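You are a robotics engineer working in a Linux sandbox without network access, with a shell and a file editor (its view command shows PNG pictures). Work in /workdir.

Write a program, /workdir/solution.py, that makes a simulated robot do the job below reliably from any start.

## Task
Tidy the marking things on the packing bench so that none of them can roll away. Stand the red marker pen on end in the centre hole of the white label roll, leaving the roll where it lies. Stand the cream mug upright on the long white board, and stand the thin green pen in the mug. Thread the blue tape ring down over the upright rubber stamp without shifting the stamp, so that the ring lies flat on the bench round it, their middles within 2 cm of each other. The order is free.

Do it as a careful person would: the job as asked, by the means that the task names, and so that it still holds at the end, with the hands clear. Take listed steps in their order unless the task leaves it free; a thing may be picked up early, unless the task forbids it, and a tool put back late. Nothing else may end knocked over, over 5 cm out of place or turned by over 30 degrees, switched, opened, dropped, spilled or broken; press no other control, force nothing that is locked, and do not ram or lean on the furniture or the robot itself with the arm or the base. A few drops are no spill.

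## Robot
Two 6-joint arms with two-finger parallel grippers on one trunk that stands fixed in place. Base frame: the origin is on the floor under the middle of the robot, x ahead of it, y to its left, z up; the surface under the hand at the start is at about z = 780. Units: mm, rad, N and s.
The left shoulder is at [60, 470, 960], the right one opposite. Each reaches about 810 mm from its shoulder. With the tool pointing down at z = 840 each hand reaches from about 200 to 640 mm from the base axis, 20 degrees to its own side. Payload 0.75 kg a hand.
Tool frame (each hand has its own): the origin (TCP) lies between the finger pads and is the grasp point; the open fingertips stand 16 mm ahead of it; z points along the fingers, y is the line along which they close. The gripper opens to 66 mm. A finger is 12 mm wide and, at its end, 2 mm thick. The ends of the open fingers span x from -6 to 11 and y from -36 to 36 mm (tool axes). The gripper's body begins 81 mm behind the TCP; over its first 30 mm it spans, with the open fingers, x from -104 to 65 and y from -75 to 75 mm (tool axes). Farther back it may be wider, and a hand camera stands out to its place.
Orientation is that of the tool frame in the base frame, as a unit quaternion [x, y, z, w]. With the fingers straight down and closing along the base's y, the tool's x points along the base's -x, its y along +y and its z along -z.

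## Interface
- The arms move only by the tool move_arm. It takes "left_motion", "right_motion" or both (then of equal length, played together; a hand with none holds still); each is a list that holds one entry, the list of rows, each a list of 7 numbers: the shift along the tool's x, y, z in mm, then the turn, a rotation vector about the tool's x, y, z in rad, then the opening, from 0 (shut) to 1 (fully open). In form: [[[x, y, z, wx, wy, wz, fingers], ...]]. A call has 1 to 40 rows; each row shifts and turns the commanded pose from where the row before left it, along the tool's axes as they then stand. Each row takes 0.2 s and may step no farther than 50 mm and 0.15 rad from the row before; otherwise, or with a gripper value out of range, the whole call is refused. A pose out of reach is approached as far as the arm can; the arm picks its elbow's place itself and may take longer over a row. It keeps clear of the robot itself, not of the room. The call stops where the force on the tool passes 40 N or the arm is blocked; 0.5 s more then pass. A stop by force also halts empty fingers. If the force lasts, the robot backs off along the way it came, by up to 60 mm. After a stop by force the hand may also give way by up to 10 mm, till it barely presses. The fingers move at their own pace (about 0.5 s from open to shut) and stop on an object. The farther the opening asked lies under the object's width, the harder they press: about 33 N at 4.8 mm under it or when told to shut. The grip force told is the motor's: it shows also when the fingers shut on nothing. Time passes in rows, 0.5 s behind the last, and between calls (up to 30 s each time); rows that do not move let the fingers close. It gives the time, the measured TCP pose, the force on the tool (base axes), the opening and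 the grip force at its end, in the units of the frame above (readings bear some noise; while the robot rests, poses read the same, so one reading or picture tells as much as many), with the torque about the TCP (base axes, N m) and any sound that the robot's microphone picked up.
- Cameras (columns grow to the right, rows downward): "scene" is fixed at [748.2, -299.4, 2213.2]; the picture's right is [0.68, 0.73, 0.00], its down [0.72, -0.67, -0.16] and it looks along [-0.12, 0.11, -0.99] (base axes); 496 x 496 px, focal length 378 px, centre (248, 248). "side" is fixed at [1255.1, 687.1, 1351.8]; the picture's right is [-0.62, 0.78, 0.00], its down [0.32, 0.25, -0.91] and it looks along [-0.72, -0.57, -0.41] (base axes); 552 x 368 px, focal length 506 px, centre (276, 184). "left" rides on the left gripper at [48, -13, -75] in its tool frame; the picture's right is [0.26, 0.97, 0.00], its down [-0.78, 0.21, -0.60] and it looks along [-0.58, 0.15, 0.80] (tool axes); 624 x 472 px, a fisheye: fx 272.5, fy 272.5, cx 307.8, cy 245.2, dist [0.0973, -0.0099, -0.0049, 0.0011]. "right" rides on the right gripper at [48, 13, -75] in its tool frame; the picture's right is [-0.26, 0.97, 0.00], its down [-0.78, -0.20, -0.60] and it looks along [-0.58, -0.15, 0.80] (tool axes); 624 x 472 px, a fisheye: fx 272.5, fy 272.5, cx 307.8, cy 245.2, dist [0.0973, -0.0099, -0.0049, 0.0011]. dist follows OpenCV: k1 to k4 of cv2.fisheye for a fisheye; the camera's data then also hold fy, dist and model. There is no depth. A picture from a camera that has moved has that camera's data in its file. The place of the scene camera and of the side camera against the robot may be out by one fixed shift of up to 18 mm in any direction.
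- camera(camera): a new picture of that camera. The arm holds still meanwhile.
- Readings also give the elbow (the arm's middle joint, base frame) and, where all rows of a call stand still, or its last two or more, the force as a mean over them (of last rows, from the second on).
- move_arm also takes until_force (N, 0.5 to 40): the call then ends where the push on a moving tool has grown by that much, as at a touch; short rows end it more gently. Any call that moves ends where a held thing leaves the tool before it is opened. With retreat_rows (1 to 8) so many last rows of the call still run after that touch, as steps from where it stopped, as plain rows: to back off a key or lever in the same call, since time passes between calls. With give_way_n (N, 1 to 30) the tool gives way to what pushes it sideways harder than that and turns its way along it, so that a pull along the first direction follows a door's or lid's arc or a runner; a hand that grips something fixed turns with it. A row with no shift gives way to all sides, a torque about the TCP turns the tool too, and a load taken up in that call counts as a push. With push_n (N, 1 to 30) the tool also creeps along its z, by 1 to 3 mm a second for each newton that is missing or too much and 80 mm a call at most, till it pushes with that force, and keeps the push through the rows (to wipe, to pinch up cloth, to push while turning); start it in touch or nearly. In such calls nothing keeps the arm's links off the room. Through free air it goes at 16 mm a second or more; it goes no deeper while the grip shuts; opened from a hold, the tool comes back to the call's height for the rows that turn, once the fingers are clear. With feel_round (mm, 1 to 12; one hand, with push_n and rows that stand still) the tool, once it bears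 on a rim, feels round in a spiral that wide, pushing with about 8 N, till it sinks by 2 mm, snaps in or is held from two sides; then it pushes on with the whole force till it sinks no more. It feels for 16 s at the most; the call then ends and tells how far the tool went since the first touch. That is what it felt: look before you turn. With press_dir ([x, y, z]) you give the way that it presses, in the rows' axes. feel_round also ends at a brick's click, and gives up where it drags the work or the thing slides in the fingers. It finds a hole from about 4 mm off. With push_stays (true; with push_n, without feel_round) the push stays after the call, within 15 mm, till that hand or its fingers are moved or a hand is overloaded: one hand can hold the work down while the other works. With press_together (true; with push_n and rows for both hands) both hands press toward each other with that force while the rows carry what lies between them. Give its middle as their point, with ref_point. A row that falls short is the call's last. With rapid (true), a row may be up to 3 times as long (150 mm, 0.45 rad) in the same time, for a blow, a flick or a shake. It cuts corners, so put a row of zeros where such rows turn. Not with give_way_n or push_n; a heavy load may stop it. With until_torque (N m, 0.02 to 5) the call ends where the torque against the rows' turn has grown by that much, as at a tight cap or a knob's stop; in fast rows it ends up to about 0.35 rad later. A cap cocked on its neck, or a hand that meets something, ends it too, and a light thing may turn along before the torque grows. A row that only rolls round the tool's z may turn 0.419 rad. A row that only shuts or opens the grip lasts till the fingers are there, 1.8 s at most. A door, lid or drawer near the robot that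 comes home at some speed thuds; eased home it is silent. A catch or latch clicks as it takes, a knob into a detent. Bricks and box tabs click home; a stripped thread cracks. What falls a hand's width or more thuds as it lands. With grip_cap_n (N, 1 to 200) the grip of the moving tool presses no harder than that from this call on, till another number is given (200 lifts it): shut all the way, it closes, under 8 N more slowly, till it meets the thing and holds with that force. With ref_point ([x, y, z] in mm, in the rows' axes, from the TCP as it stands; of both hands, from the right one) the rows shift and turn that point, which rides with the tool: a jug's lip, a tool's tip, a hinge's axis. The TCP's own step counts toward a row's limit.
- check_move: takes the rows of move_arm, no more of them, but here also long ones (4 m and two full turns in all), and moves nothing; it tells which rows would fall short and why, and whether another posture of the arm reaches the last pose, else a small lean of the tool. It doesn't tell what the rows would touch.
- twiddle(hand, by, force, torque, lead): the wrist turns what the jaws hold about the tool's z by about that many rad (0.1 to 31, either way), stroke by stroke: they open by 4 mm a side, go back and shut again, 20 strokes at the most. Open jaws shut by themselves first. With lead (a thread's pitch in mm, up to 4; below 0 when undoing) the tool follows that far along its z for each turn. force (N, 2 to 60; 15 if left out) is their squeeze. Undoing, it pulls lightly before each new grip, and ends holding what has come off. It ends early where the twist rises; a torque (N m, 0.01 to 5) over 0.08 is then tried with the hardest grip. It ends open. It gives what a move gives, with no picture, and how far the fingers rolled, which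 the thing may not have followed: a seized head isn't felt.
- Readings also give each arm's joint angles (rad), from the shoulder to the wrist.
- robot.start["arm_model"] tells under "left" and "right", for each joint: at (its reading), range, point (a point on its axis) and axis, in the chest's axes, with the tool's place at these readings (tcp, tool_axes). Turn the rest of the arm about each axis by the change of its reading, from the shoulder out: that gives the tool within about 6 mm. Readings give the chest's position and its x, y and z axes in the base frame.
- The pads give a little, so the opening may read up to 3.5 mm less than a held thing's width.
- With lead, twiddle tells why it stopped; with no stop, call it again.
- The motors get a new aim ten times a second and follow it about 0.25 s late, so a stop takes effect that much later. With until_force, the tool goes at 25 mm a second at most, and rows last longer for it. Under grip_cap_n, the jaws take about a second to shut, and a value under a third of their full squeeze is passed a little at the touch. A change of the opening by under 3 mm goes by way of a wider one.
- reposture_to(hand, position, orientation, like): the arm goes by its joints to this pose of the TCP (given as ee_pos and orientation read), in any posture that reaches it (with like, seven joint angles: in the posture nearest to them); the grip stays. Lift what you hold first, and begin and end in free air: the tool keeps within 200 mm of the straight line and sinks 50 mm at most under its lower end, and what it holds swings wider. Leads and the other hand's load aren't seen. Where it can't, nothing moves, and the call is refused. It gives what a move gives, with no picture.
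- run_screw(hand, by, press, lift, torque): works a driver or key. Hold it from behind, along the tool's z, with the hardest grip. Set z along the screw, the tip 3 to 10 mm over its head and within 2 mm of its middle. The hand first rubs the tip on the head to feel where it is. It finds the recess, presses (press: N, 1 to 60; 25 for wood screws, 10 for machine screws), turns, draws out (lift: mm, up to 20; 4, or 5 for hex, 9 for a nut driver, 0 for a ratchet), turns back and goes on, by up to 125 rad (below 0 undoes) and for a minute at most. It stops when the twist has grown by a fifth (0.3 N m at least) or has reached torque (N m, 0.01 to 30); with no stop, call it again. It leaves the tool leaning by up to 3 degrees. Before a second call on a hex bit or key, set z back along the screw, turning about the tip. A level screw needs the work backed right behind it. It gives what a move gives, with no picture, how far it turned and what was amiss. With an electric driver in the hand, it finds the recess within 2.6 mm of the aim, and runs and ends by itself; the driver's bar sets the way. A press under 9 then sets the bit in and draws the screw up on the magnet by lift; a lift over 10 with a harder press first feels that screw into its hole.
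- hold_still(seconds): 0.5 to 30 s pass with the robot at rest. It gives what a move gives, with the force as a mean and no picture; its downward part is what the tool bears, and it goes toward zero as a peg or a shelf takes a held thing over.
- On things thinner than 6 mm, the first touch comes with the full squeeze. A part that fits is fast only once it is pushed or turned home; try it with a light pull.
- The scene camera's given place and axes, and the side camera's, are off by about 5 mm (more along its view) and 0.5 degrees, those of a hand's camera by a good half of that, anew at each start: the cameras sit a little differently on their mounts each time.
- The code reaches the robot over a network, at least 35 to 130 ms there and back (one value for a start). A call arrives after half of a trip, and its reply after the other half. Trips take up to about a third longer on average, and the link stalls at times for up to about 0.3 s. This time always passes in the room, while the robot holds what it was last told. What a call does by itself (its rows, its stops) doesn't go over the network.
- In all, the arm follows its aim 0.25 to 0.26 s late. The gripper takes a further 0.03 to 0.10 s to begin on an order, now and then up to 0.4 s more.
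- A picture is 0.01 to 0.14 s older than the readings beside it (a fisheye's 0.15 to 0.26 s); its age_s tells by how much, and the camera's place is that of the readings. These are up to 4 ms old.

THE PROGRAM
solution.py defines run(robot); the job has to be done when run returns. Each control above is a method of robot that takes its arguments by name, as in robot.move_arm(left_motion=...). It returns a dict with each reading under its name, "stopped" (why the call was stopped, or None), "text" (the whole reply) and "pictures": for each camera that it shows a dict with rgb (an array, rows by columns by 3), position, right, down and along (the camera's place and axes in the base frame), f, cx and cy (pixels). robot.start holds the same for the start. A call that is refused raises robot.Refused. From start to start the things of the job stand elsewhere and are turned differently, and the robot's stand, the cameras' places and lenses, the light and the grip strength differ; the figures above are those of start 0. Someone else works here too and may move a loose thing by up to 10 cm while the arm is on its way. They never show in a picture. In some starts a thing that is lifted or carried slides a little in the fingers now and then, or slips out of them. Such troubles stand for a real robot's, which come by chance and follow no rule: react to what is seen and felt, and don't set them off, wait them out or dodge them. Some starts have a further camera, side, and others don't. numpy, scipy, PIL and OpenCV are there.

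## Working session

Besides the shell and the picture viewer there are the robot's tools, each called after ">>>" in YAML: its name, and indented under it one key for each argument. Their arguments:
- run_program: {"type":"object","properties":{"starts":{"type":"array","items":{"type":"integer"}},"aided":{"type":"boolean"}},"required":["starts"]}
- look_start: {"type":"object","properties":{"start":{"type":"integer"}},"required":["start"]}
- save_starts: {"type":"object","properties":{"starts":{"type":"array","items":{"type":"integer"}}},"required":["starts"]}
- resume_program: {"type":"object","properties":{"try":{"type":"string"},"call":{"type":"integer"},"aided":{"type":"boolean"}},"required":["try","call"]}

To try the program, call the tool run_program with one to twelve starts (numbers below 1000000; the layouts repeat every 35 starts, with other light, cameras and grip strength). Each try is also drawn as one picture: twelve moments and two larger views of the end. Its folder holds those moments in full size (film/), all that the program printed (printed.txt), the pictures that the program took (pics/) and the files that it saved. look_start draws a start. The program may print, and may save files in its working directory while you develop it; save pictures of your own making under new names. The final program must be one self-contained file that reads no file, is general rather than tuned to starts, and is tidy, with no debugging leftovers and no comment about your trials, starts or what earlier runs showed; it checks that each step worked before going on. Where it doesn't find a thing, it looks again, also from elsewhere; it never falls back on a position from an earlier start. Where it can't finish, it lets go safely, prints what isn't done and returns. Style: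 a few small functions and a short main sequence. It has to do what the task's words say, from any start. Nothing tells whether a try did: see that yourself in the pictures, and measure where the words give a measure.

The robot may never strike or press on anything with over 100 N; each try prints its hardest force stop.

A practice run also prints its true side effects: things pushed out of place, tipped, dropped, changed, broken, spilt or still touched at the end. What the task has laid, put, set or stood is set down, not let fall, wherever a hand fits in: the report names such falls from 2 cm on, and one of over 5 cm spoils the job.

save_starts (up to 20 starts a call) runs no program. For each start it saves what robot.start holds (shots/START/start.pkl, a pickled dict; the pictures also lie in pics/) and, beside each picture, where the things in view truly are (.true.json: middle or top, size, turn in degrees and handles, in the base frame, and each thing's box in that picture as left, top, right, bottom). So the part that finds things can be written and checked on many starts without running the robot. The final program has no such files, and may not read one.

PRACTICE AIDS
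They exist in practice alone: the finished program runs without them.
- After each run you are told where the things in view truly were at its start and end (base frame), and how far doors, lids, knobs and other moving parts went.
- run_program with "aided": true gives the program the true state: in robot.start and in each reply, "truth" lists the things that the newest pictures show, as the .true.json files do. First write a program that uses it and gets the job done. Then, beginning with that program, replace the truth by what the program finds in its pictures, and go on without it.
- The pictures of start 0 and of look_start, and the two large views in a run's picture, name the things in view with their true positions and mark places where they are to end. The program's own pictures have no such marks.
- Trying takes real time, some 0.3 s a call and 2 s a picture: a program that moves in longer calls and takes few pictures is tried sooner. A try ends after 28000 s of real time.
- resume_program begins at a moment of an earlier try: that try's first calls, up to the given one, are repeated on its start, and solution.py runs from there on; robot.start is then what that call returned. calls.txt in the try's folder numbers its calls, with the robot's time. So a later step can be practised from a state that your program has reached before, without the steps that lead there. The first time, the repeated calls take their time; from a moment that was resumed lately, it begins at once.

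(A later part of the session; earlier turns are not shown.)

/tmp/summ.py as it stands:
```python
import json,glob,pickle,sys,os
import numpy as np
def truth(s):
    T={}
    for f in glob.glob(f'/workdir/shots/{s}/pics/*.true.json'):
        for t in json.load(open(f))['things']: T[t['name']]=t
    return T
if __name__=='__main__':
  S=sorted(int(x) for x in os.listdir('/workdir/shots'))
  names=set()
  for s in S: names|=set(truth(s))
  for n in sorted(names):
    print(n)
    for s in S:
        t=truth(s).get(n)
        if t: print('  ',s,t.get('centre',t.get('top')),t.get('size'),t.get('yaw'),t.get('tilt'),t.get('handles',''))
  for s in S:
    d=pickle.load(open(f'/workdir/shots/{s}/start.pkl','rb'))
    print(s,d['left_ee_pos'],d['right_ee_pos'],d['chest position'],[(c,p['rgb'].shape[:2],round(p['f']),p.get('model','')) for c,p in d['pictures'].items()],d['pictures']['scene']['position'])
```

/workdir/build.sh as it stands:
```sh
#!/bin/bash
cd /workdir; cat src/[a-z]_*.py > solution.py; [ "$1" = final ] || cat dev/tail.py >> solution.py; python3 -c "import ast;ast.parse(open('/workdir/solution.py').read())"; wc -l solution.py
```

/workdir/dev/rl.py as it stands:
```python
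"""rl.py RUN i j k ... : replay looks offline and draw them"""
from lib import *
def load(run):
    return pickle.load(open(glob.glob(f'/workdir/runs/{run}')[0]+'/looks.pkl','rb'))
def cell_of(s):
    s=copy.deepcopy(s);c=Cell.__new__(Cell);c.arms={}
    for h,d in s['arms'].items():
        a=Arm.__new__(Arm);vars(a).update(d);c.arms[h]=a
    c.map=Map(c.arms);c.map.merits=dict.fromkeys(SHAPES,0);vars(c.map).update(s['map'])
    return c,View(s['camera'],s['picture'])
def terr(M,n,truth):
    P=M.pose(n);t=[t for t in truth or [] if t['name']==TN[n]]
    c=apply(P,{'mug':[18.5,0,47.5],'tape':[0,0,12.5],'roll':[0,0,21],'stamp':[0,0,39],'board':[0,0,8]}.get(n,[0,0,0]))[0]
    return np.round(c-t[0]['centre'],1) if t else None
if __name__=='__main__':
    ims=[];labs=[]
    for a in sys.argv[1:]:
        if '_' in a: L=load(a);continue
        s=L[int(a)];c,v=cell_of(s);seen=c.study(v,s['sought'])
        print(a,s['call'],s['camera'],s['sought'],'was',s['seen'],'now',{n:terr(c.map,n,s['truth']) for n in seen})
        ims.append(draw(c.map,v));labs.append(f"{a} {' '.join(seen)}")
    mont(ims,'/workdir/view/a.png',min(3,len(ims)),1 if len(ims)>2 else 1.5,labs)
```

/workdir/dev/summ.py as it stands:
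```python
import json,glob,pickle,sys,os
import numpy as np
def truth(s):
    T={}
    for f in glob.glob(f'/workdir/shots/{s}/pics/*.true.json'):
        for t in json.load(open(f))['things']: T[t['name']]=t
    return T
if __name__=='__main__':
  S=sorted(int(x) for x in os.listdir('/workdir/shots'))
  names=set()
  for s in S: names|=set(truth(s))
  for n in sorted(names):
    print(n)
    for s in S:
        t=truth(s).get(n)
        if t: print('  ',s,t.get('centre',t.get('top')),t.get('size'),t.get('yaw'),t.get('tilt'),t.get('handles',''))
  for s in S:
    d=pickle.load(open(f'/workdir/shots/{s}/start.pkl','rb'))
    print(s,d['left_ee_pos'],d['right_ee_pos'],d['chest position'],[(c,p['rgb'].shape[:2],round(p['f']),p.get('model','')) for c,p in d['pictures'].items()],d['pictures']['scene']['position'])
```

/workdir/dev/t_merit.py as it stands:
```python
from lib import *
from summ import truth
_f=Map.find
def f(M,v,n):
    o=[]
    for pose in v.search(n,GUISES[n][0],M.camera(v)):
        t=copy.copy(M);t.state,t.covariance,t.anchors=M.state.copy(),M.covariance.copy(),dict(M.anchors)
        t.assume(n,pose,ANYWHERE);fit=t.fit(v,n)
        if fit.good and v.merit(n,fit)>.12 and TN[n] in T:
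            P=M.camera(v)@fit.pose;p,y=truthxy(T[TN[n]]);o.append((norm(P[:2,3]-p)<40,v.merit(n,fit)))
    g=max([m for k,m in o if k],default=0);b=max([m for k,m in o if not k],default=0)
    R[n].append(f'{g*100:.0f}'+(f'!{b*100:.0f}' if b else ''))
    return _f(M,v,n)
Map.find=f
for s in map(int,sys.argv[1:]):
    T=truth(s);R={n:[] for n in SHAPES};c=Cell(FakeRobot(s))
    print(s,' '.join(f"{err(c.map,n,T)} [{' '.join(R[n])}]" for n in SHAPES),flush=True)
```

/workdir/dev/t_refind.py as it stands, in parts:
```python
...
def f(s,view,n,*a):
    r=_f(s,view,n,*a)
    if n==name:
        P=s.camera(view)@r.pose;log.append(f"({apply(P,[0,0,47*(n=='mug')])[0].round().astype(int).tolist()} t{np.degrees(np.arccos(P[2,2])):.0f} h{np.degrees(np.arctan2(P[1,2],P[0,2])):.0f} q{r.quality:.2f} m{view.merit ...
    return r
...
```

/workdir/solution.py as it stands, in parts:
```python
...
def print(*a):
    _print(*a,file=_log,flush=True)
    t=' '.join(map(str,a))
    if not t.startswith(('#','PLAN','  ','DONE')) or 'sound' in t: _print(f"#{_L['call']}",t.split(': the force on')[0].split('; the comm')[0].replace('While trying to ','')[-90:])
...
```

```bash
cd /workdir; cat src/e_arm.py src/f_plan.py src/g_cell.py
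```

```text
# ---------------------------------------------------------------- moving an arm

# Friction keeps a joint this far behind its command, and farther by the second value per mm of its lever.
FRICTION, LEVER_FRICTION = np.array([[1.5, 7.5, 3, 1, 1.5, 1], [0, 0.025, 0.012, 0, 0, 0]]) * 1e-3
ROW_SHIFT, ROW_TURN, MOST_ROWS = 45.0, 0.14, 40
# With the elbow bent less than this, friction alone can read as a force that stops a move.
STRETCHED = 1.0


def arched(shoulder, path):
    """The path of joint angles, raised so that a stretched arm draws in by first lifting, then lowering, shoulder and elbow.

    Their friction then cancels in the force reading; turning against each other, they would trip the force stop.
    """
    path, far = path.copy(), np.flatnonzero(maximum_filter1d(path[:, 2] < STRETCHED, 3))
    if len(far) > 2 and path[far[-1], 1] < path[far[0], 1] and path[far[-1], 2] > path[far[0], 2]:
        knots = far[0], (far[0] + far[-1]) // 2, far[-1]
        corners = np.transpose([path[far[0]], path[far].min(axis=0) - [0, 0.005, 0.015, 0, 0, 0], path[far[-1]]])
        for i in range(far[0] + 1, far[-1]):
            tool = forward(shoulder, path[i])[0]
            path[i, 1:3] = np.minimum(path[i], [np.interp(i, knots, joint) for joint in corners])[1:3]
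            wrist = forward(shoulder, path[i])[0] @ frame(-WRIST_TO_TCP * Z)
            path[i] = inverse(shoulder, frame(wrist[:3, 3], tool[:3, :3]) @ frame(WRIST_TO_TCP * Z))
    return np.unwrap(path, axis=0)


class Arm:
    """One arm: its readings, and moves along joint paths with the joints' friction made up for."""

    def __init__(self, robot, hand):
        model, chest = robot.start["arm_model"][hand], np.array(robot.start["chest position"])
        tool = frame(chest + model["tcp"], Rotation.from_matrix(np.transpose(model["tool_axes"])).as_matrix())
        self.robot, self.hand, self.shoulder = robot, hand, chest + model["point"][1]
        self.mount = inv(tool) @ camera_pose(robot.start["pictures"][hand])
        self.pose, self.width, self.opening = tool, robot.start[hand + "_grip_width"], FULL_OPENING
        self.q = self.command = inverse(self.shoulder, tool)
        self.play, self.push, self.offset = np.zeros((3, 6))

    def note(self, pose):
        """Take in a new reading of the tool's pose."""
        q = inverse(self.shoulder, pose)
        self.pose, self.q, self.play = pose, q, np.clip(self.play + (q - self.q) / 0.01, -1, 1)

    def rows(self, commands):
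        poses = [forward(self.shoulder, q)[0] for q in commands]
        return np.array([step_between(a, b) for a, b in zip(poses, poses[1:])])

    def send(self, rows):
        """Play rows of steps at the present opening; returns why they were stopped, if they were."""
        rows = np.c_[rows, np.full(len(rows), self.opening / FULL_OPENING)].tolist()
        for first in range(0, len(rows), MOST_ROWS):
            reply = self.robot.move_arm(**{self.hand + "_motion": [rows[first:first + MOST_ROWS]]})
            self.note(frame(reply[self.hand + "_ee_pos"], Rotation.from_quat(reply[self.hand + "_orientation"]).as_matrix()))
            self.width = reply[self.hand + "_grip_width"]
            if reply["stopped"] or "out of reach" in reply["text"]:
                self.command, self.offset, self.push = self.q, np.zeros(6), np.zeros(6)
                return reply["stopped"] or "came to the end of its reach"
        return None

    def lead(self, q, change):
        """How far the command has to be ahead of joints that are changing in this way."""
        self.push = np.clip(self.push + change / 0.002, -1, 1)
        return self.push * (FRICTION + LEVER_FRICTION * np.abs(forward(self.shoulder, q)[1]))

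    def drive(self, path, pace):
        """Pass through these joint angles, easing in and out; returns why the arm was stopped, if it was."""
        path = np.clip(arched(self.shoulder, np.vstack([self.q, path]))[1:], JOINT_LOW, JOINT_HIGH)
        commands = [self.command]
        for before, q in zip([self.q, *path], path):
            lead = self.lead(q, q - before)
            commands += [before + lead + self.offset, q + lead + self.offset]
        sizes = norm(self.rows(commands).reshape(-1, 2, 3), axis=2) / [ROW_SHIFT, ROW_TURN]
        way = np.r_[0, np.cumsum(sizes.max(axis=1))] / pace
        count = int(way[-1]) + 3
        speeds = np.minimum(np.minimum(np.arange(count), np.arange(count)[::-1]) * 0.45 + 0.3, 1)
        marks = np.r_[0, np.cumsum(speeds) / speeds.sum(), 1] * way[-1]
        self.command = commands[-1]
        stopped = self.send(self.rows(np.transpose([np.interp(marks, way, joint) for joint in np.transpose(commands)])))
        if not stopped:
            self.offset = np.clip(self.command - lead - self.q, -0.06, 0.06)
        return stopped

    def follow(self, path, pace):
        """Drive along a path to its end, going on after stops that the stretched arm's friction explains."""
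        for _ in range(6):
            stopped = self.drive(path, pace)
            if not stopped:
                return
            if "force" not in stopped or self.q[2] > STRETCHED:
                break
            path = path[norm(np.subtract(path, self.q), axis=1).argmin():]
        raise Trouble(f"the {self.hand} arm {stopped}")

    def grip(self, opening):
        self.opening = opening
        if self.send(np.zeros((2, 6))):
            self.send(np.zeros((2, 6)))


# ---------------------------------------------------------------- choosing grips and ways

# tools: the tool's possible poses in the thing's frame. Then the openings to approach, to hold and to let go,
# and the least and the most width that is read while the thing is held.
# sway: the cost of rolling the forearm with it, which tilts it on the way.
Grips = namedtuple("Grips", "tools costs approach hold release widths sway", defaults=[0])
# poses: the thing's possible poses in the target's frame. stages: heights above them at which to look and correct.
# leeway: how nearly the place has to be met. narrow: whether the thing has to stay in sight on its way down.
# slack: the tilt from which the thing rights itself as it is let go.
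# glide: how far it goes outwards for each mm down, which spares a stretched arm from drawing in under load.
Goal = namedtuple("Goal", "target poses costs stages leeway narrow slack glide", defaults=[False, 0, 0])
Plan = namedtuple("Plan", "cost hand goal grip spot")
FURNITURE = [box((-300, -2000, 0), (2000, 2000, BENCH_Z)), box((-300, -600, 0), (178, 600, 833)),
             box((-300, -45, 0), (100, 45, 2000))]
BODY = np.r_[grid(np.linspace(-104, 65, 9), np.linspace(-75, 75, 7), [-81, -111]), grid([-45, 45], [-45, 45], [-160, -220])]
# The point in the tool's frame that its camera sees best.
SIGHT = np.array([6, 0, 192])
# A plan that costs more than this is a last resort.
AWKWARD = 8
TIPS = np.radians([0, 5, 10, 15])


def finger_points(width):
    heights = np.arange(15, -81, -8)
    sections = np.transpose([np.interp(heights, FINGER[::-1, 0], column) for column in FINGER[::-1].T])
    corners = np.vstack([finger_corners(sections, width, side) for side in (1, -1)])
    return np.linspace(corners[:, :2], corners[:, 2:], 4).reshape(-1, 3)


def clearance(points, things, furniture=FURNITURE):
    """The least distance of each set of points from the things and the furniture."""
    gaps = [solid(points) for solid in furniture] + [distance_to(name, pose, points) for name, pose in things.items()]
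    return np.min(gaps, axis=(0, -1))


def crowding(tools, width, things):
    """The cost of the hand's nearness to anything at these tool poses; the fingers may touch the bench."""
    fingers = clearance(apply(tools, finger_points(width)), things, FURNITURE[1:])
    body = clearance(apply(tools, BODY), things)
    return 3 * ramp(fingers, 15, 0) ** 2 + 3 * ramp(body, 30, 0) ** 2 + np.where((fingers < 2) | (body < 6), np.inf, 0)


def strain(arm, tools, heights):
    """The cost of the joints' nearness to their limits at these tool poses and at some heights above them."""
    q = np.array([inverse(arm.shoulder, raised(tools, height)) for height in (0, *heights)])
    room = np.minimum(q - JOINT_LOW, JOINT_HIGH - q).min(axis=0) / [1, 0.25, 0.9, 1, 1, 1]
    unfit = (room.min(axis=-1) < 0.12) | (np.ptp(q, axis=0).max(axis=-1) > 1.2)
    return ramp(room, 0.7, 0) ** 2 @ [1, 1, 4, 1, 1, 1] + np.where(unfit, np.inf, 0)


def leaning(side, degrees):
    """Tool axes that close along y; with a positive lean the camera is on the upper side."""
    return turn(Z, side * np.pi) @ FINGERS_DOWN @ turn(Y, np.radians(degrees))


def rim_grips():
    """Grips on the mug's wall, away from its handle; leaning fingers hold the curved wall only by their very ends."""
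    bearing, side, lean = grid(np.arange(60, 301, 20), [0, 1], np.arange(0, -61, -5)).T
    heights = np.interp(-lean, [0, 30, 60], [87, 89, 98])
    tools = turn(Z, np.radians(bearing - 90)) @ raised(frame(36 * Y), heights) @ leaning(side, lean)
    costs = (lean / 45) ** 2 + 17 * ramp(-lean, 30, 60) ** 2 + ((bearing - 180) / 240) ** 2
    return Grips(tools, costs, 36, 0, 28, (2.5, 11), 2)


def inside_grips():
    """Grips that spread the fingers inside the tape ring."""
    heading, lean = grid(around(8), np.arange(-20, 21, 5)).T
    tools = turn(Z, heading) @ frame(25 * Z) @ leaning(0, lean) @ frame([-3, 0, 4])
    return Grips(tools, (lean / 15) ** 2, 30, FULL_OPENING, 46, (40, 63.5))


def rod_grips(radius, depth, spots):
    """Grips across a lying rod, with the fingertips this deep below its axis; each spot along it has its cost."""
    spot, side, lean, roll = np.r_[grid(list(spots), [0, 1], np.arange(-50, 36, 5), [0]),
                                   grid(list(spots), [0, 1], np.arange(-45, 31, 15), [-0.3, 0.3])].T
    tips = frame(np.c_[spot, 0 * spot, 4.5 * np.abs(np.sin(np.radians(lean))) - depth])
    tools = turn(Y, -np.pi / 2) @ turn(X, roll) @ tips @ leaning(side, lean) @ frame([-3, 0, -15])
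    costs = ((np.abs(lean) - 30) / 25) ** 2 + 0.5 * (lean < 0) + AWKWARD * ((lean < -35) | (roll != 0)) + [spots[place] for place in spot]
    return Grips(tools, costs, 2 * radius + 24, 0, 2 * radius + 22, (2 * radius - 6, 2 * radius + 4))


def on_board():
    x, y, heading = grid([-30, -20, -10, 0, 10, 20, 30], np.linspace(-136, 136, 17), around(24)).T
    margin = np.minimum(71 - np.abs(x), 186 - np.abs(y))
    poses = frame(np.c_[x, y, 0 * x + 16]) @ turn(Z, heading)
    return Goal("board", poses, 3 * ramp(margin, 75, 40) ** 3, (37,), leeway=8, slack=0.3, glide=0.6)


def in_mug():
    heading, slant, end = grid(around(36), np.radians(np.arange(-20, 21, 5)), [0, np.pi]).T
    poses = frame(50 * Z) @ turn(Z, heading) @ turn(Y, slant) @ frame(np.outer(71 - 43 / np.cos(slant), Z)) @ turn(Y, end)
    return Goal("mug", poses, (slant / 0.44) ** 2, (120, 105, 45), leeway=5, narrow=True)


def centred(target, height, stages):
    return Goal(target, frame(height * Z) @ turn(Z, around(72)), np.zeros(72), stages, leeway=1, narrow=True)


def on_bench(name, things):
    """Free places to lay a thing down, best where both arms reach."""
    x, y, heading = grid(np.arange(240, 441, 25), np.arange(-360, 361, 30), around(12)).T
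    poses = frame(np.c_[x, y, 0 * x + BENCH_Z]) @ turn(Z, heading) @ GUISES[name][0].rest
    room = clearance(apply(poses, hull(name)[::3]), things, FURNITURE[1:])
    costs = np.abs(y) / 50 + x / 200 + 3 * ramp(room, 50, 15) ** 2
    return thinned(Goal(None, poses, costs, (40 if name == "mug" else 120, 25), leeway=4), room > 15)


def thinned(goal, kept):
    return goal._replace(poses=goal.poses[kept], costs=goal.costs[kept])


def tipped(grip, angle):
    """The pose of a mug that is tipped on the edge of its base towards the hand, which then need not reach so far."""
    away = unit(np.cross(grip[:3, 1], Z))
    return frame(-35 * away) @ turn(np.cross(away, Z), angle) @ frame(35 * away)


def choose(arm, pose, grips, goal, things):
    """The best pair of a grip on the thing at this pose and a spot for it; with no pose it is held already."""
    tools, costs, target = grips.tools, grips.costs, things.get(goal.target, frame())
    if pose is not None:
        costs = costs + strain(arm, pose @ tools, (50, 100))
        fit = np.isfinite(costs)
        tools, costs = tools[fit], costs[fit] + crowding(pose @ tools[fit], grips.approach, things)
    best = Plan(np.inf, arm.hand, goal, None, None)
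    options = [(cost + 12 * tip, grip, tip) for cost, grip in zip(costs, tools) for tip in TIPS[TIPS <= goal.slack]]
    for cost, grip, tip in sorted(options, key=lambda option: option[0]):
        if cost + goal.costs.min() >= best.cost:
            break
        places = target @ goal.poses @ (tipped(grip, tip) @ grip)
        ways = inverse(arm.shoulder, places) - (arm.q if pose is None else inverse(arm.shoulder, pose @ grip))
        totals = cost + goal.costs + 0.15 * norm(ways, axis=1) + grips.sway * ways[:, 3] ** 2
        open_spots = np.flatnonzero(totals < best.cost)
        totals[open_spots] += strain(arm, places[open_spots], [goal.stages[0] - 15])
        for j in np.argsort(totals)[:80]:
            if totals[j] >= best.cost:
                break
            total = totals[j] + crowding(places[j], grips.release, things)
            if total < best.cost:
                best = Plan(total, arm.hand, goal, grip, goal.poses[j] @ tipped(grip, tip))
    return best


def viewpoint(arm, point, best_lean, load, things):
    """The best tool pose from which the hand's camera sees a point, near the present posture, and its cost."""
    heading, lean = grid(around(24), np.arange(-60, 41, 10)).T
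    tools = frame(point) @ turn(Z, heading) @ leaning(0, lean) @ frame(-SIGHT)
    costs = strain(arm, tools, ()) + 0.3 * norm(inverse(arm.shoulder, tools) - arm.q, axis=1)
    costs += 9 * ramp(clearance(apply(tools, load), things), 40, 10) + (0 if best_lean is None else ((lean - best_lean) / 25) ** 2)
    return costs.min(), tools[costs.argmin()]


# ---------------------------------------------------------------- the robot at its bench

PARKING = {"left": (270, 560, 1040), "right": (270, -560, 1040)}
LOOKOUTS = [(330, 0), (330, 230), (330, 460), (520, 350), (560, 120), (520, -150), (330, -230), (400, -450)]
FROM_ABOVE, FROM_ASIDE = 10, -20


class Cell:
    """The robot, with what it knows of the bench. One arm works at a time, while the other is parked."""

    def __init__(self, robot):
        self.robot, self.arms = robot, {hand: Arm(robot, hand) for hand in PARKING}
        self.map, self.hand, self.view, self.gripped = Map(self.arms), "left", None, None
        for camera in ("scene", *self.arms):
            self.study(View(camera, robot.start["pictures"][camera]), SHAPES)

    @property
    def arm(self):
        return self.arms[self.hand]

    @property
    def tool(self):
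        return self.map.tool(self.hand)

    def study(self, view, sought):
        """Learn from a picture, searching it for the sought things; returns the names of all that were seen."""
        self.view = view
        if view.camera in self.arms:
            arm = self.arms[view.camera]
            arm.note(view.read_pose @ inv(arm.mount))
            self.map.drift(view.camera)
            self.map.calibrate_mount(view, arm.width)
            view.hide_fingers(inv(self.map.camera(view)) @ self.map.tool(view.camera), arm.width)
        return {name for name in SHAPES if self.map.observe(view, name, name in sought)}

    def look(self, *sought, camera=None):
        camera = camera or self.hand
        return self.study(View(camera, self.robot.camera(camera=camera)["pictures"][camera]), sought)

    def joints(self, tool):
        """The joint readings at which the tool truly has this pose."""
        q = inverse(self.arm.shoulder, tool)
        for _ in range(3):
            q = inverse(self.arm.shoulder, tool @ inv(self.map.correction(self.hand, q)))
        return q

    def in_hand(self, name, slack=0):
        """The held thing's pose in the tool's frame; a turn in the fingers by less than the slack is left out."""
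        pose = inv(self.tool) @ self.map.pose(name)
        if slack and norm(step_between(self.gripped, pose)[3:]) < slack:
            pose[:3, :3] = self.gripped[:3, :3]
        return pose

    def load(self):
        """Points that span the hand and what it holds, in the tool's frame."""
        held = [apply(self.in_hand(name), hull(name)) for name in self.map.holder]
        return np.vstack([BODY[::2], finger_points(FULL_OPENING)[::5], *held])

    def move(self, tool, pace=0.5):
        """Move the tool in a straight line."""
        line = self.tool @ twist(np.outer(np.linspace(1 / 6, 1, 6), step_between(self.tool, tool)))
        self.arm.follow([self.joints(pose) for pose in line], pace)

    def rise(self, height):
        """Move the tool straight up; from a touch it comes short at first."""
        goal = raised(self.tool, height)
        for _ in range(2):
            if goal[2, 3] - self.tool[2, 3] > 10:
                self.move(goal, 0.4)

    def settle(self, tool, within):
        """Correct the tool's place, in free air, until it is this near the pose."""
        for _ in range(3):
            if norm((self.tool - tool)[:3, 3] * [1, 1, 0.3]) > within or apart(self.tool, tool) > 4 * within:
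                self.move(tool)

    def travel(self, tool):
        """Go to a pose by the joints, rising as far as the hand and its load need to clear what is on the way."""
        arm, heights = self.arm, np.arange(0, 160, 10)
        path = np.linspace(arm.q, self.joints(tool), 24)
        tools = np.array([forward(arm.shoulder, q)[0] @ self.map.correction(self.hand, q) for q in path])
        gaps = clearance(apply(raised(tools, heights[:, None]), self.load()), self.map.resting())
        lifts = np.max((gaps < np.clip(gaps[0, [0, -1]].min() - 3, 10, 25)) * (heights[:, None] + 10), axis=0)
        lifts = maximum_filter1d(np.minimum(np.maximum.accumulate(lifts), np.maximum.accumulate(lifts[::-1])[::-1]), 7)
        lifts = uniform_filter1d(lifts.astype(float), 5)
        lifted = [inverse(arm.shoulder, raised(forward(arm.shoulder, q)[0], lift)) for q, lift in zip(path, lifts)]
        arm.follow(np.unwrap([*lifted[1:], path[-1]], axis=0), 0.7 if self.map.holder else 1.0)

    def park(self, hand):
        self.hand = hand
        if norm(self.arm.pose[:3, 3] - PARKING[hand]) > 60:
            self.travel(frame(PARKING[hand]) @ FINGERS_DOWN)

    def use(self, hand):
        self.park("left" if hand == "right" else "right")
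        self.hand = hand

    def look_at(self, point, lean, *sought):
        """Look at a point from close by, with the hand that holds something or else with the one that does it best."""
        views = {hand: viewpoint(self.arms[hand], point, lean, self.load(), self.map.resting())
                 for hand in self.map.holder.values() or self.arms}
        hand = min(views, key=lambda hand: views[hand][0] + 1.5 * (hand != self.hand))
        if np.isinf(views[hand][0]):
            return self.look(*sought, camera="scene")
        self.use(hand)
        self.travel(views[hand][1])
        return self.look(*sought)

    def inspect(self, name, lean, *sought):
        points = apply(self.map.pose(name), hull(name))
        return self.look_at(np.r_[self.map.pose(name)[:2, 3], points[:, 2].max() - 10], lean, *sought)

    def locate(self, name):
        """Make sure that a thing's place is known, looking from more and more places."""
        if name in self.map.anchors or name in self.look(name) or name in self.look(name, camera="scene"):
            return
        for x, y in LOOKOUTS:
            if name in self.look_at((x, y, BENCH_Z + 90), 0, name) or name in self.look(name, camera="scene"):
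                return
        raise Trouble(f"the {name} is nowhere to be seen")
```

```bash
cd /workdir; cat src/h_work.py
```

```text
# ---------------------------------------------------------------- the job

Job = namedtuple("Job", "words grips goal")
JOBS = {
    "mug": Job("stand the mug on the board", rim_grips(), on_board()),
    "pen": Job("stand the pen in the mug", rod_grips(5, 5.5, {-45: 0.55, -37: 0.5, 0: AWKWARD, 37: 0, 45: 0.05}), in_mug()),
    "tape": Job("thread the tape ring over the stamp", inside_grips(), centred("stamp", 0, (105, 90, 27, 8))),
    "marker": Job("stand the marker in the roll", rod_grips(8.7, 7.5, {-10: 0.15, 5: 0, 16: 0.1, 35: 4}),
                  centred("roll", 67.5, (65, 50, 30))),
}


def best_plan(cell, name, pose, *goals):
    things = cell.map.resting(name)
    plans = [choose(arm, pose, JOBS[name].grips, goal, things) for goal in goals for arm in cell.arms.values()]
    return min(plans, key=lambda plan: plan.cost)


def stopover(cell, name):
    """Places on the bench, rated also by how well a thing can be taken on from there to its goal."""
    bench, goal = on_bench(name, cell.map.resting(name)), JOBS[name].goal
    bench = thinned(bench, np.argsort(bench.costs, kind="stable")[:250:5])
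    goal = thinned(goal, slice(None, None, len(goal.poses) // 300 + 1))
    return bench._replace(costs=bench.costs + [best_plan(cell, name, pose, goal).cost for pose in bench.poses])


def prepare(cell, name):
    """See a thing from close by and plan its way: to its goal, or to a place where it can be gripped anew."""
    cell.locate(JOBS[name].goal.target)
    for _ in range(3):
        cell.locate(name)
        expected = cell.map.pose(name)[:2, 3]
        if name not in cell.inspect(name, FROM_ABOVE, name):
            cell.map.forget(name)
        elif norm(cell.map.pose(name)[:2, 3] - expected) < 30:
            break
    cell.locate(name)
    plan = best_plan(cell, name, cell.map.pose(name), JOBS[name].goal)
    if plan.cost > AWKWARD:
        plan = best_plan(cell, name, cell.map.pose(name), plan.goal, stopover(cell, name))
    if plan.grip is None:
        cell.map.forget(JOBS[name].goal.target)
        raise Trouble(f"neither arm has a way to move the {name}")
    return plan


def approach(cell, name, plan):
    """Bring the fingers to a thing from its upper side, looking on the way; False if it is no longer where it was."""
    planned, up = cell.map.pose(name) @ plan.grip, cell.map.up(name)
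    cell.use(plan.hand)
    cell.arm.opening = JOBS[name].grips.approach
    cell.travel(frame(35 * up) @ planned @ frame(-50 * Z))
    for leeway, within in ((25, 8), (10, 2.5)):
        if name not in cell.look() or apart(cell.map.pose(name) @ plan.grip, planned) > leeway:
            cell.move(raised(planned, 70))
            return False
        planned = cell.map.pose(name) @ plan.grip
        cell.settle(frame(32 * up) @ planned, within)
    cell.move(planned)
    if cell.tool[2, 3] > max(planned[2, 3] + 3, BENCH_Z + 20):
        cell.move(raised(cell.tool, (planned - cell.tool)[2, 3]))
    cell.look()
    return True


def is_held(cell, name):
    least, most = JOBS[name].grips.widths
    return name in cell.map.holder and least < cell.arm.width < most


def lift(cell, name):
    """Grip a thing and raise it a little; False if it slides too far in the fingers and is put back, or slips out.

    A toppled thing swings in the fingers as it rises, which is followed in several steps.
    """
    rest_z, toppled = cell.map.pose(name)[2, 3], cell.map.up(name)[2] < 0.5
    cell.arm.grip(JOBS[name].grips.hold)
    cell.map.hold(name, cell.hand)
    cell.gripped, width = cell.in_hand(name), cell.arm.width
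    for _ in range(3 if toppled else 1):
        if is_held(cell, name):
            cell.rise(28)
            cell.look()
    if is_held(cell, name):
        slide = norm((inv(cell.gripped) - inv(cell.in_hand(name)))[:3, 3])
        if toppled or slide < 12 and abs(cell.arm.width - width) < 0.18 * width:
            return True
        cell.move(raised(cell.tool, rest_z - cell.map.pose(name)[2, 3] - 2), 0.3)
    let_go(cell, name)
    return False


def pick(cell, name):
    """Take a thing firmly in one hand; returns the goal that it was gripped for."""
    for _ in range(4):
        plan = prepare(cell, name)
        if approach(cell, name, plan) and lift(cell, name):
            return plan.goal
    cell.map.forget(name)
    raise Trouble(f"the hand gets no hold of the {name}")


def confirm_target(cell, goal):
    """Make sure of the target's place from above it; False if the hand had to go elsewhere to see it."""
    if goal.target in cell.look() | {None} or goal.leeway > 4 and goal.target in cell.look(camera="scene"):
        return True
    if goal.target not in cell.inspect(goal.target, None, goal.target):
        cell.map.forget(goal.target)
        raise Trouble(f"the {goal.target} is not where it was seen")
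    return False


def lower(cell, name, goal, plan):
    """Carry the held thing over its spot and lower it in stages; False if it swings, catches or is lost from sight."""
    def tool_at(height):
        pose = cell.map.resting().get(goal.target, frame()) @ plan.spot
        inwards = unit((cell.arm.shoulder - pose[:3, 3]) * [1, 1, 0])
        return frame(height * Z + max(height, 0) * goal.glide * inwards) @ pose @ inv(cell.in_hand(name, goal.slack))

    def has_swung():
        if not is_held(cell, name):
            raise Trouble(f"the {name} has slipped out")
        return norm(step_between(inv(plan.grip), cell.in_hand(name, goal.slack))[3:]) > 0.2

    top, *stages = goal.stages
    cell.travel(tool_at(top))
    stayed = confirm_target(cell, goal)
    if has_swung():
        return False
    if not stayed:
        cell.travel(tool_at(top))
    for height in (*stages, -1.5 - goal.leeway / 2):
        cell.move(tool_at(height), 0.3)
        lost = name not in cell.look() and goal.narrow
        caught = (cell.tool - tool_at(max(height, 0)))[2, 3] > 6 + goal.leeway
        if (has_swung() or lost) and height > 20 or caught and height < top - 20:
            cell.rise(top - height)
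            return False
        if height > 20:
            cell.settle(tool_at(height), goal.leeway)
    return True


def let_go(cell, name):
    """Open the fingers and take the hand away upwards."""
    if is_held(cell, name):
        cell.map.assume(name, cell.map.pose(name), LET_GO)
    else:
        cell.map.drop(name)
    cell.arm.grip(JOBS[name].grips.release)
    cell.rise(np.clip(BENCH_Z + 165 - cell.tool[2, 3], 45, 100))


def place(cell, name, goal):
    """Set the held thing down at a goal."""
    for _ in range(4):
        grips = JOBS[name].grips._replace(tools=[inv(cell.in_hand(name, goal.slack))], costs=[0])
        plan = choose(cell.arm, None, grips, goal, cell.map.resting())
        if plan.spot is not None and lower(cell, name, goal, plan):
            return let_go(cell, name)
    raise Trouble(f"the {name} does not go down at its place")


def empty_hand(cell, name):
    """Lay what the hand still holds on a free place of the bench or, failing that, straight down."""
    if is_held(cell, name):
        try:
            cell.rise(40)
            return place(cell, name, on_bench(name, cell.map.resting()))
        except Trouble:
            if is_held(cell, name):
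                drops = np.arange(0, 400, 2)
                gaps = clearance(apply(raised(cell.map.pose(name), -drops), hull(name)), cell.map.resting())
                cell.arm.drive([cell.joints(raised(cell.tool, -drops[np.argmax(gaps < 0)]))], 0.3)
    if name in cell.map.holder:
        let_go(cell, name)
    elif clearance(apply(cell.tool, cell.load()), cell.map.resting()) < 10:
        cell.rise(50)


def pen_shows_in_mug(cell):
    """Whether there is something green in the mug's mouth in the latest picture."""
    mouth = np.vstack([circle(radius, 95, 4 * radius) for radius in range(2, 32, 2)])
    pose = inv(cell.map.camera(cell.view)) @ cell.map.pose("mug")
    red, green, _ = sample(cell.view.rgb, cell.view.project(apply(pose, mouth))).T
    greenness = (green - red) / (green + 20)
    return np.mean(greenness > np.median(greenness) + 0.12) > 0.006


def is_done(cell, name):
    """Look whether a thing that was last known near its goal now rests there; if it is not seen, it is forgotten."""
    goal = JOBS[name].goal
    if name not in cell.map.anchors or goal.target not in cell.map.anchors:
        return False
    spots = cell.map.pose(goal.target) @ goal.poses
    spot = spots[norm((spots - cell.map.pose(name)) * [30, 30, 30, 1], axis=(1, 2)).argmin()]
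    if norm((spot - cell.map.pose(name))[:2, 3]) > 45:
        return False
    for lean, errors in ((FROM_ASIDE, AT_GOAL), (2 * FROM_ASIDE, NEAR_GOAL)):
        cell.map.assume(name, spot, errors)
        seen = cell.inspect(name, lean)
        if name == "pen" and "mug" in seen and pen_shows_in_mug(cell):
            return True
        if name != "pen" and name in seen:
            misses = (cell.map.pose(goal.target) @ goal.poses - cell.map.pose(name))[:, :3]
            return np.min(norm(misses[..., 3] / [16, 16, 6], axis=1) + norm(misses[..., 2], axis=1)) < 1
    cell.map.forget(name)
    return False


def attempt(cell, name):
    """Move a thing once; returns whether it is at its goal afterwards."""
    for step in (lambda: place(cell, name, pick(cell, name)), lambda: empty_hand(cell, name), lambda: is_done(cell, name)):
        try:
            if step():
                return True
        except (Trouble, cell.robot.Refused) as trouble:
            cell.map.disturbed.add(name)
            print(f"While trying to {JOBS[name].words}: {trouble}")
    return False


def run(robot):
    cell, undone = Cell(robot), list(JOBS)
    for name in 2 * list(JOBS):
        ready = name in undone and JOBS[name].goal.target not in undone
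        if ready and any(attempt(cell, name) for _ in range(3)):
            undone.remove(name)
    for name in undone:
        print(f"Not done: {JOBS[name].words}")
    with suppress(Trouble):
        cell.park(cell.hand)
```

```bash
cd /workdir/dev; sed -i 's/view\.merit(n,r)/s.merit(view,n,r)/' t_refind.py; sed -i 's/v\.merit(n,fit)/M.merit(v,n,fit)/' t_merit.py; (timeout 560 python3 t_refind.py mug onboard:0 029_start105:15 029_start106:11 034_start108:5,8,11 > /tmp/o1.txt 2>&1 &) ; timeout 500 python3 t_refind.py pen 029_start110:23,24,26; sleep 100; cut -c1-200 /tmp/o1.txt
```

```text
029_start110:23 left 1.6s (array([-0.1,  0.1, -0. ]), 0.31, 90) 18
029_start110:24 left 1.9s (array([0.5, 0.9, 0. ]), 0.63, 90) 18
029_start110:26 right 2.3s (array([2.2, 2.2, 0. ]), 0.33, 90) 18
024_start36:12 left 3.7s (array([16.5,  4.7, -2.6]), 0.32, 1) 0
024_start42:11 left 3.4s (array([ 40.3, -16.2,   1.6]), 0.56, 2) 0
024_start44:9 left 3.1s (array([-23.8,  -6. ,  -1.2]), 0.58, 3) 0
024_start46:17 left 3.6s (array([-32.6, -11.7,   0.7]), 0.4, 2) 0
024_start48:12 left 3.6s (array([ 8.7, -0.7, -1.1]), 0.28, 1) 0
026_start44:10 left 3.6s (array([  4. , -15.2,   1.8]), 0.65, 2) 0
026_start51:11 left 3.5s (array([41.4, -8.4, -8.3]), 0.41, 1) 0
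026_start53:10 left 2.8s (array([11.6,  1.9, -0.8]), 0.32, 2) 0
026_start72:20 left 2.9s (array([ 26. , -10.5,  -0.6]), 0.51, 2) 0
027_start46:14 left 3.2s (array([-9.4,  1.1,  3.2]), 0.41, 2) 0
027_start50:10 left 3.0s (array([ 3.1, -0. ,  1. ]), 0.46, 2) 0
027_start71:10 left 3.1s (array([-5.5, -2.2,  3.1]), 0.65, 2) 0
027_start74:11 left 3.9s (array([ -0.8, -15.2,   0.3]), 0.39, 2) 0
027_start76:10 left 3.4s (array([-6.5, -9.1,  2.3]), 0.51, 2) 0
028_start70:10 left 3.5s (array([ -1.5, -10.4,  -6.9]), 0.44, 0) 0
028_start78:10 left 3.7s (array([ 11.2, -10.2,   0.6]), 0.38, 2) 0
028_start81:10 left 4.3s (array([12.2, 18.8,  2.5]), 0.4, 2) 0
028_start83:10 left 4.2s (array([  0.1, -36.2,   1.6]), 0.51, 2) 0
028_start85:11 left 3.3s (array([-3.1,  7.4,  2.1]), 0.35, 2) 0
028_start87:11 left 4.0s (array([18.9,  3.4,  1.8]), 0.42, 2) 0
029_start107:19 left 3.4s (array([-3.7,  5.8, -0.8]), 0.57, 2) 0
029_start111:16 left 2.7s (array([22.5, 12.8,  1.8]), 0.43, 2) 0
029_start105:15 scene 5.3s (array([ 1.4, -3.8, -0.5]), 0.41, 90) 88
029_start106:11 scene 5.6s (array([ 0.6, -2.1, -0.5]), 0.52, 90) 89
034_start108:5 left 2.4s (array([-16.5,  15. ,  -6. ]), 0.43, 26) 27
034_start108:8 left 3.2s (array([ 8.9, -2.5,  6.1]), 0.47, 26) 27
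034_start108:11 left 4.0s (array([ 8.5, -2.4,  5.2]), 0.48, 25) 27
```

```bash
cd /workdir/dev; cat rl.py | head -70; cat mkres.sh; cat tail.py
```

```text
"""rl.py RUN i j k ... : replay looks offline and draw them"""
from lib import *
def load(run):
    return pickle.load(open(glob.glob(f'/workdir/runs/{run}')[0]+'/looks.pkl','rb'))
def cell_of(s):
    s=copy.deepcopy(s);c=Cell.__new__(Cell);c.arms={}
    for h,d in s['arms'].items():
        a=Arm.__new__(Arm);vars(a).update(d);c.arms[h]=a
    c.map=Map(c.arms);c.map.merits=dict.fromkeys(SHAPES,0);vars(c.map).update(s['map'])
    return c,View(s['camera'],s['picture'])
def terr(M,n,truth):
    P=M.pose(n);t=[t for t in truth or [] if t['name']==TN[n]]
    c=apply(P,{'mug':[18.5,0,47.5],'tape':[0,0,12.5],'roll':[0,0,21],'stamp':[0,0,39],'board':[0,0,8]}.get(n,[0,0,0]))[0]
    return np.round(c-t[0]['centre'],1) if t else None
if __name__=='__main__':
    ims=[];labs=[]
    for a in sys.argv[1:]:
        if '_' in a: L=load(a);continue
        s=L[int(a)];c,v=cell_of(s);seen=c.study(v,s['sought'])
        print(a,s['call'],s['camera'],s['sought'],'was',s['seen'],'now',{n:terr(c.map,n,s['truth']) for n in seen})
        ims.append(draw(c.map,v));labs.append(f"{a} {' '.join(seen)}")
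    mont(ims,'/workdir/view/a.png',min(3,len(ims)),1 if len(ims)>2 else 1.5,labs)
#!/bin/bash
# mkres.sh RUN LOOK  < body   : solution.py that resumes from a saved look (cell c, robot)
cd /workdir; ./build.sh >/dev/null
cat >> solution.py <<EOT

def _run(robot):
    s=_pk.load(open('/workdir/runs/$1/looks.pkl','rb'))[$2]
    c=Cell.__new__(Cell);c.arms={};c.robot=robot
    for h,d in s['arms'].items():
        a=Arm.__new__(Arm);vars(a).update(d);a.robot=robot;c.arms[h]=a
    c.map=Map(c.arms);vars(c.map).update(s['map']);c.hand=s['camera'] if s['camera']!='scene' else 'left'
    _L['truth']=s['truth'];_L['call']=s['call']
    c.study(View(s['camera'],s['picture']),s['sought'])
EOT
sed 's/^/    /' >> solution.py


# ---- development logging
import pickle as _pk, time as _tm, traceback as _tb, types as _ty
np.set_printoptions(precision=2,suppress=True,linewidth=200)
_TN={'tape':'masking tape','roll':'large label roll','stamp':'rubber stamp','marker':'marker pen','mug':'mug','board':'stop board','pen':'pen'}
_L={'n':0,'truth':None,'looks':[],'call':0,'q':[]}
_log=open('log.txt','w');_print=print
def print(*a):
    _print(*a,file=_log,flush=True)
    t=' '.join(map(str,a))
    if not t.startswith(('#','PLAN','  ','DONE')) or 'sound' in t: _print(f"#{_L['call']}",t.split(': the force on')[0].split('; the comm')[0].replace('While trying to ','')[-90:])
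class _Proxy:
    def __init__(s,r): s.r=r;s.start=r.start;s.Refused=r.Refused;_L['truth']=r.start.get('truth')
    def __getattr__(s,k):
        def f(**a):
            try: r=getattr(s.r,k)(**a)
            except s.Refused as e: print('REFUSED',k,e);raise
            _L['call']+=1
            if k=='camera': _L['truth']=r.get('truth')
            else:
                h=a.get('hand') or ('left' if 'left_motion' in a else 'right')
                who='/'.join(f.name for f in _tb.extract_stack()[-9:-1] if f.name not in('run','follow','g','drive','send','by_rows'))
                print(f"#{_L['call']} t={r['time_s']} {h[0]} {who} n={len(a.get(h+'_motion',[[]])[0])} p={r[h+'_ee_pos']} F={r[h+'_contact_force']} w={r[h+'_grip_width']} gf={r[h+'_grasp_force']}",r['stopped'] or '',[l for l in r['text'].split('\n') if 'sound' in l or 'short' in l] or '')
            return r
        return f
def _err(M,n):
    P=M.pose(n);t=[t for t in _L['truth'] or [] if t['name']==_TN[n]]
    c=apply(P,{'mug':[18.5,0,47.5],'tape':[0,0,12.5],'roll':[0,0,21],'stamp':[0,0,39],'board':[0,0,8]}.get(n,[0,0,0]))[0]
    tl=np.degrees(np.arccos(np.clip(P[2,2],-1,1)))
    return (f"{np.round(c-t[0]['centre'],1)} tilt {tl:.0f}/{t[0].get('tilt')}" if t else f"at {c.round(1)} tilt {tl:.0f}")
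_study=Cell.study;_fit=View.fit;_upd=Map.update
def _u(s,view,name,fit):
    _L['q'].append((name,round(float(fit.quality),2)));return _upd(s,view,name,fit)
Map.update=_u
def _s(s,view,sought):
    M=s.map;t=_tm.process_time();_L['q']=[]
    snap=dict(call=_L['call'],camera=view.camera,picture=view.picture,sought=list(sought),truth=_L['truth'],map=copy.deepcopy({k:v for k,v in vars(M).items() if k!='arms'}),arms={h:copy.deepcopy({k:v for k,v in vars(a).items() if k!='robot'}) for h,a in s.arms.items()})
    seen=_study(s,view,sought);snap['seen']=seen;_L['looks'].append(snap);q=dict(_L['q'])
    print(f"#{_L['call']} LOOK{len(_L['looks'])-1} {view.camera} {list(sought)} {_tm.process_time()-t:.1f}s fing={q.get(None)} | "+' | '.join(f"{n}{'*' if n in M.holder else ''} q{q.get(n)} {_err(M,n)}" for n in SHAPES if n in seen),'MISSED',[n for n in [*sought,*M.holder] if n not in seen] or '')
    return seen
Cell.study=_s
_choose=choose
def _ln(T): return round(np.degrees(np.arccos(min(1,-T[2,2])))*np.sign(T[2,0]))
def choose(arm,pose,grips,goal,things):
    t=_tm.process_time();p=_choose(arm,pose,grips,goal,things)
    if p.grip is None: print('PLAN none',arm.hand,goal.target,f'{_tm.process_time()-t:.1f}s');return p
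    T=arm.pose if pose is None else pose@p.grip;G=things.get(goal.target,frame())@p.spot@p.grip
    print('PLAN',arm.hand,goal.target,round(p.cost,2),'lean',_ln(T),inverse(arm.shoulder,T),'grip',p.grip[:3,3].round(),'->',G[:3,3].round(),_ln(G),inverse(arm.shoulder,G),f'{_tm.process_time()-t:.1f}s')
    return p
_move=Cell.move
def g(s,tool,*a,**k):
    r=_move(s,tool,*a,**k);T=s.tool
    print('     miss',(T-tool)[:3,3].round(1),(step_between(tool,T)[3:]*1e3).round(),'offs',(s.arm.offset*1e3).round(),'q',s.arm.q);return r
Cell.move=g
_prep=prepare
def prepare(c,n):
    _L['picks']=_L.get('picks','')+' '+n;return _prep(c,n)
_done=is_done
def is_done(c,n):
    r=_done(c,n);print('DONE?',n,r);return r
_run=run
def run(robot):
    try: _run(_Proxy(robot));_print('picks',_L.get('picks'))
    finally: _pk.dump(_L['looks'],open('looks.pkl','wb'))
```

View /workdir/view/a.png

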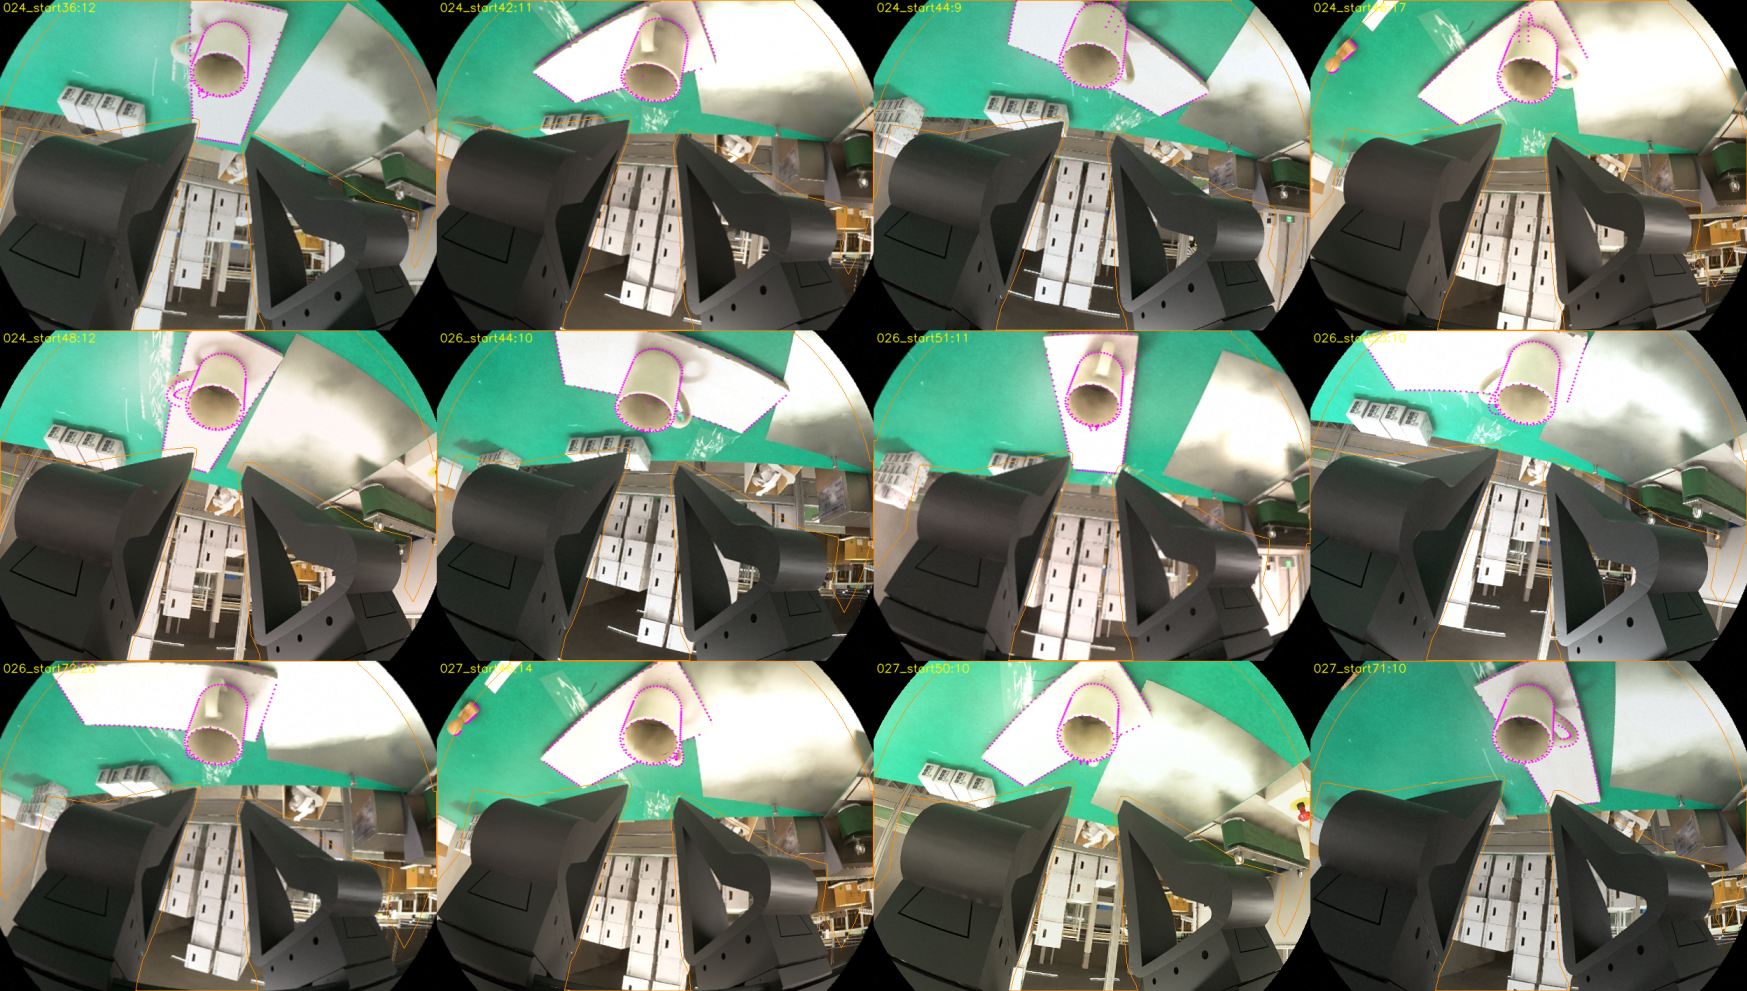

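```bash
cd /workdir; ./build.sh final; python3 - <<'E'
import ast,re,collections
src=open('solution.py').read();t=ast.parse(src)
names=collections.Counter(re.findall(r'[A-Za-z_]\w*',src))
defs=set()
for n in ast.walk(t):
    if isinstance(n,(ast.FunctionDef,ast.ClassDef)): defs.add(n.name)
    if isinstance(n,ast.Name) and isinstance(n.ctx,ast.Store): defs.add(n.id)
    if isinstance(n,ast.alias): defs.add(n.asname or n.name)
    if isinstance(n,ast.arg): defs.add(n.arg)
print('unused',[d for d in defs if names[d]<2])
print([ (i+1,len(l)) for i,l in enumerate(src.split('\n')) if len(l)>130])
print(re.findall(r'truth|open\(|pickle|print\(.*',src))
print(sorted(((n.end_lineno-n.lineno+1,n.name) for n in ast.walk(t) if isinstance(n,ast.FunctionDef)),reverse=True)[:8])
E
```

```text
1309 solution.py
unused ['run']
[(267, 132), (350, 153), (411, 131), (881, 138), (952, 131)]
['print(f"While trying to {JOBS[name].words}: {trouble}")', 'print(f"Not done: {JOBS[name].words}")']
[(29, 'lower'), (24, 'match'), (24, 'choose'), (23, 'search'), (20, 'lift'), (20, 'fit'), (20, 'colour_maps'), (19, 'is_done')]
```

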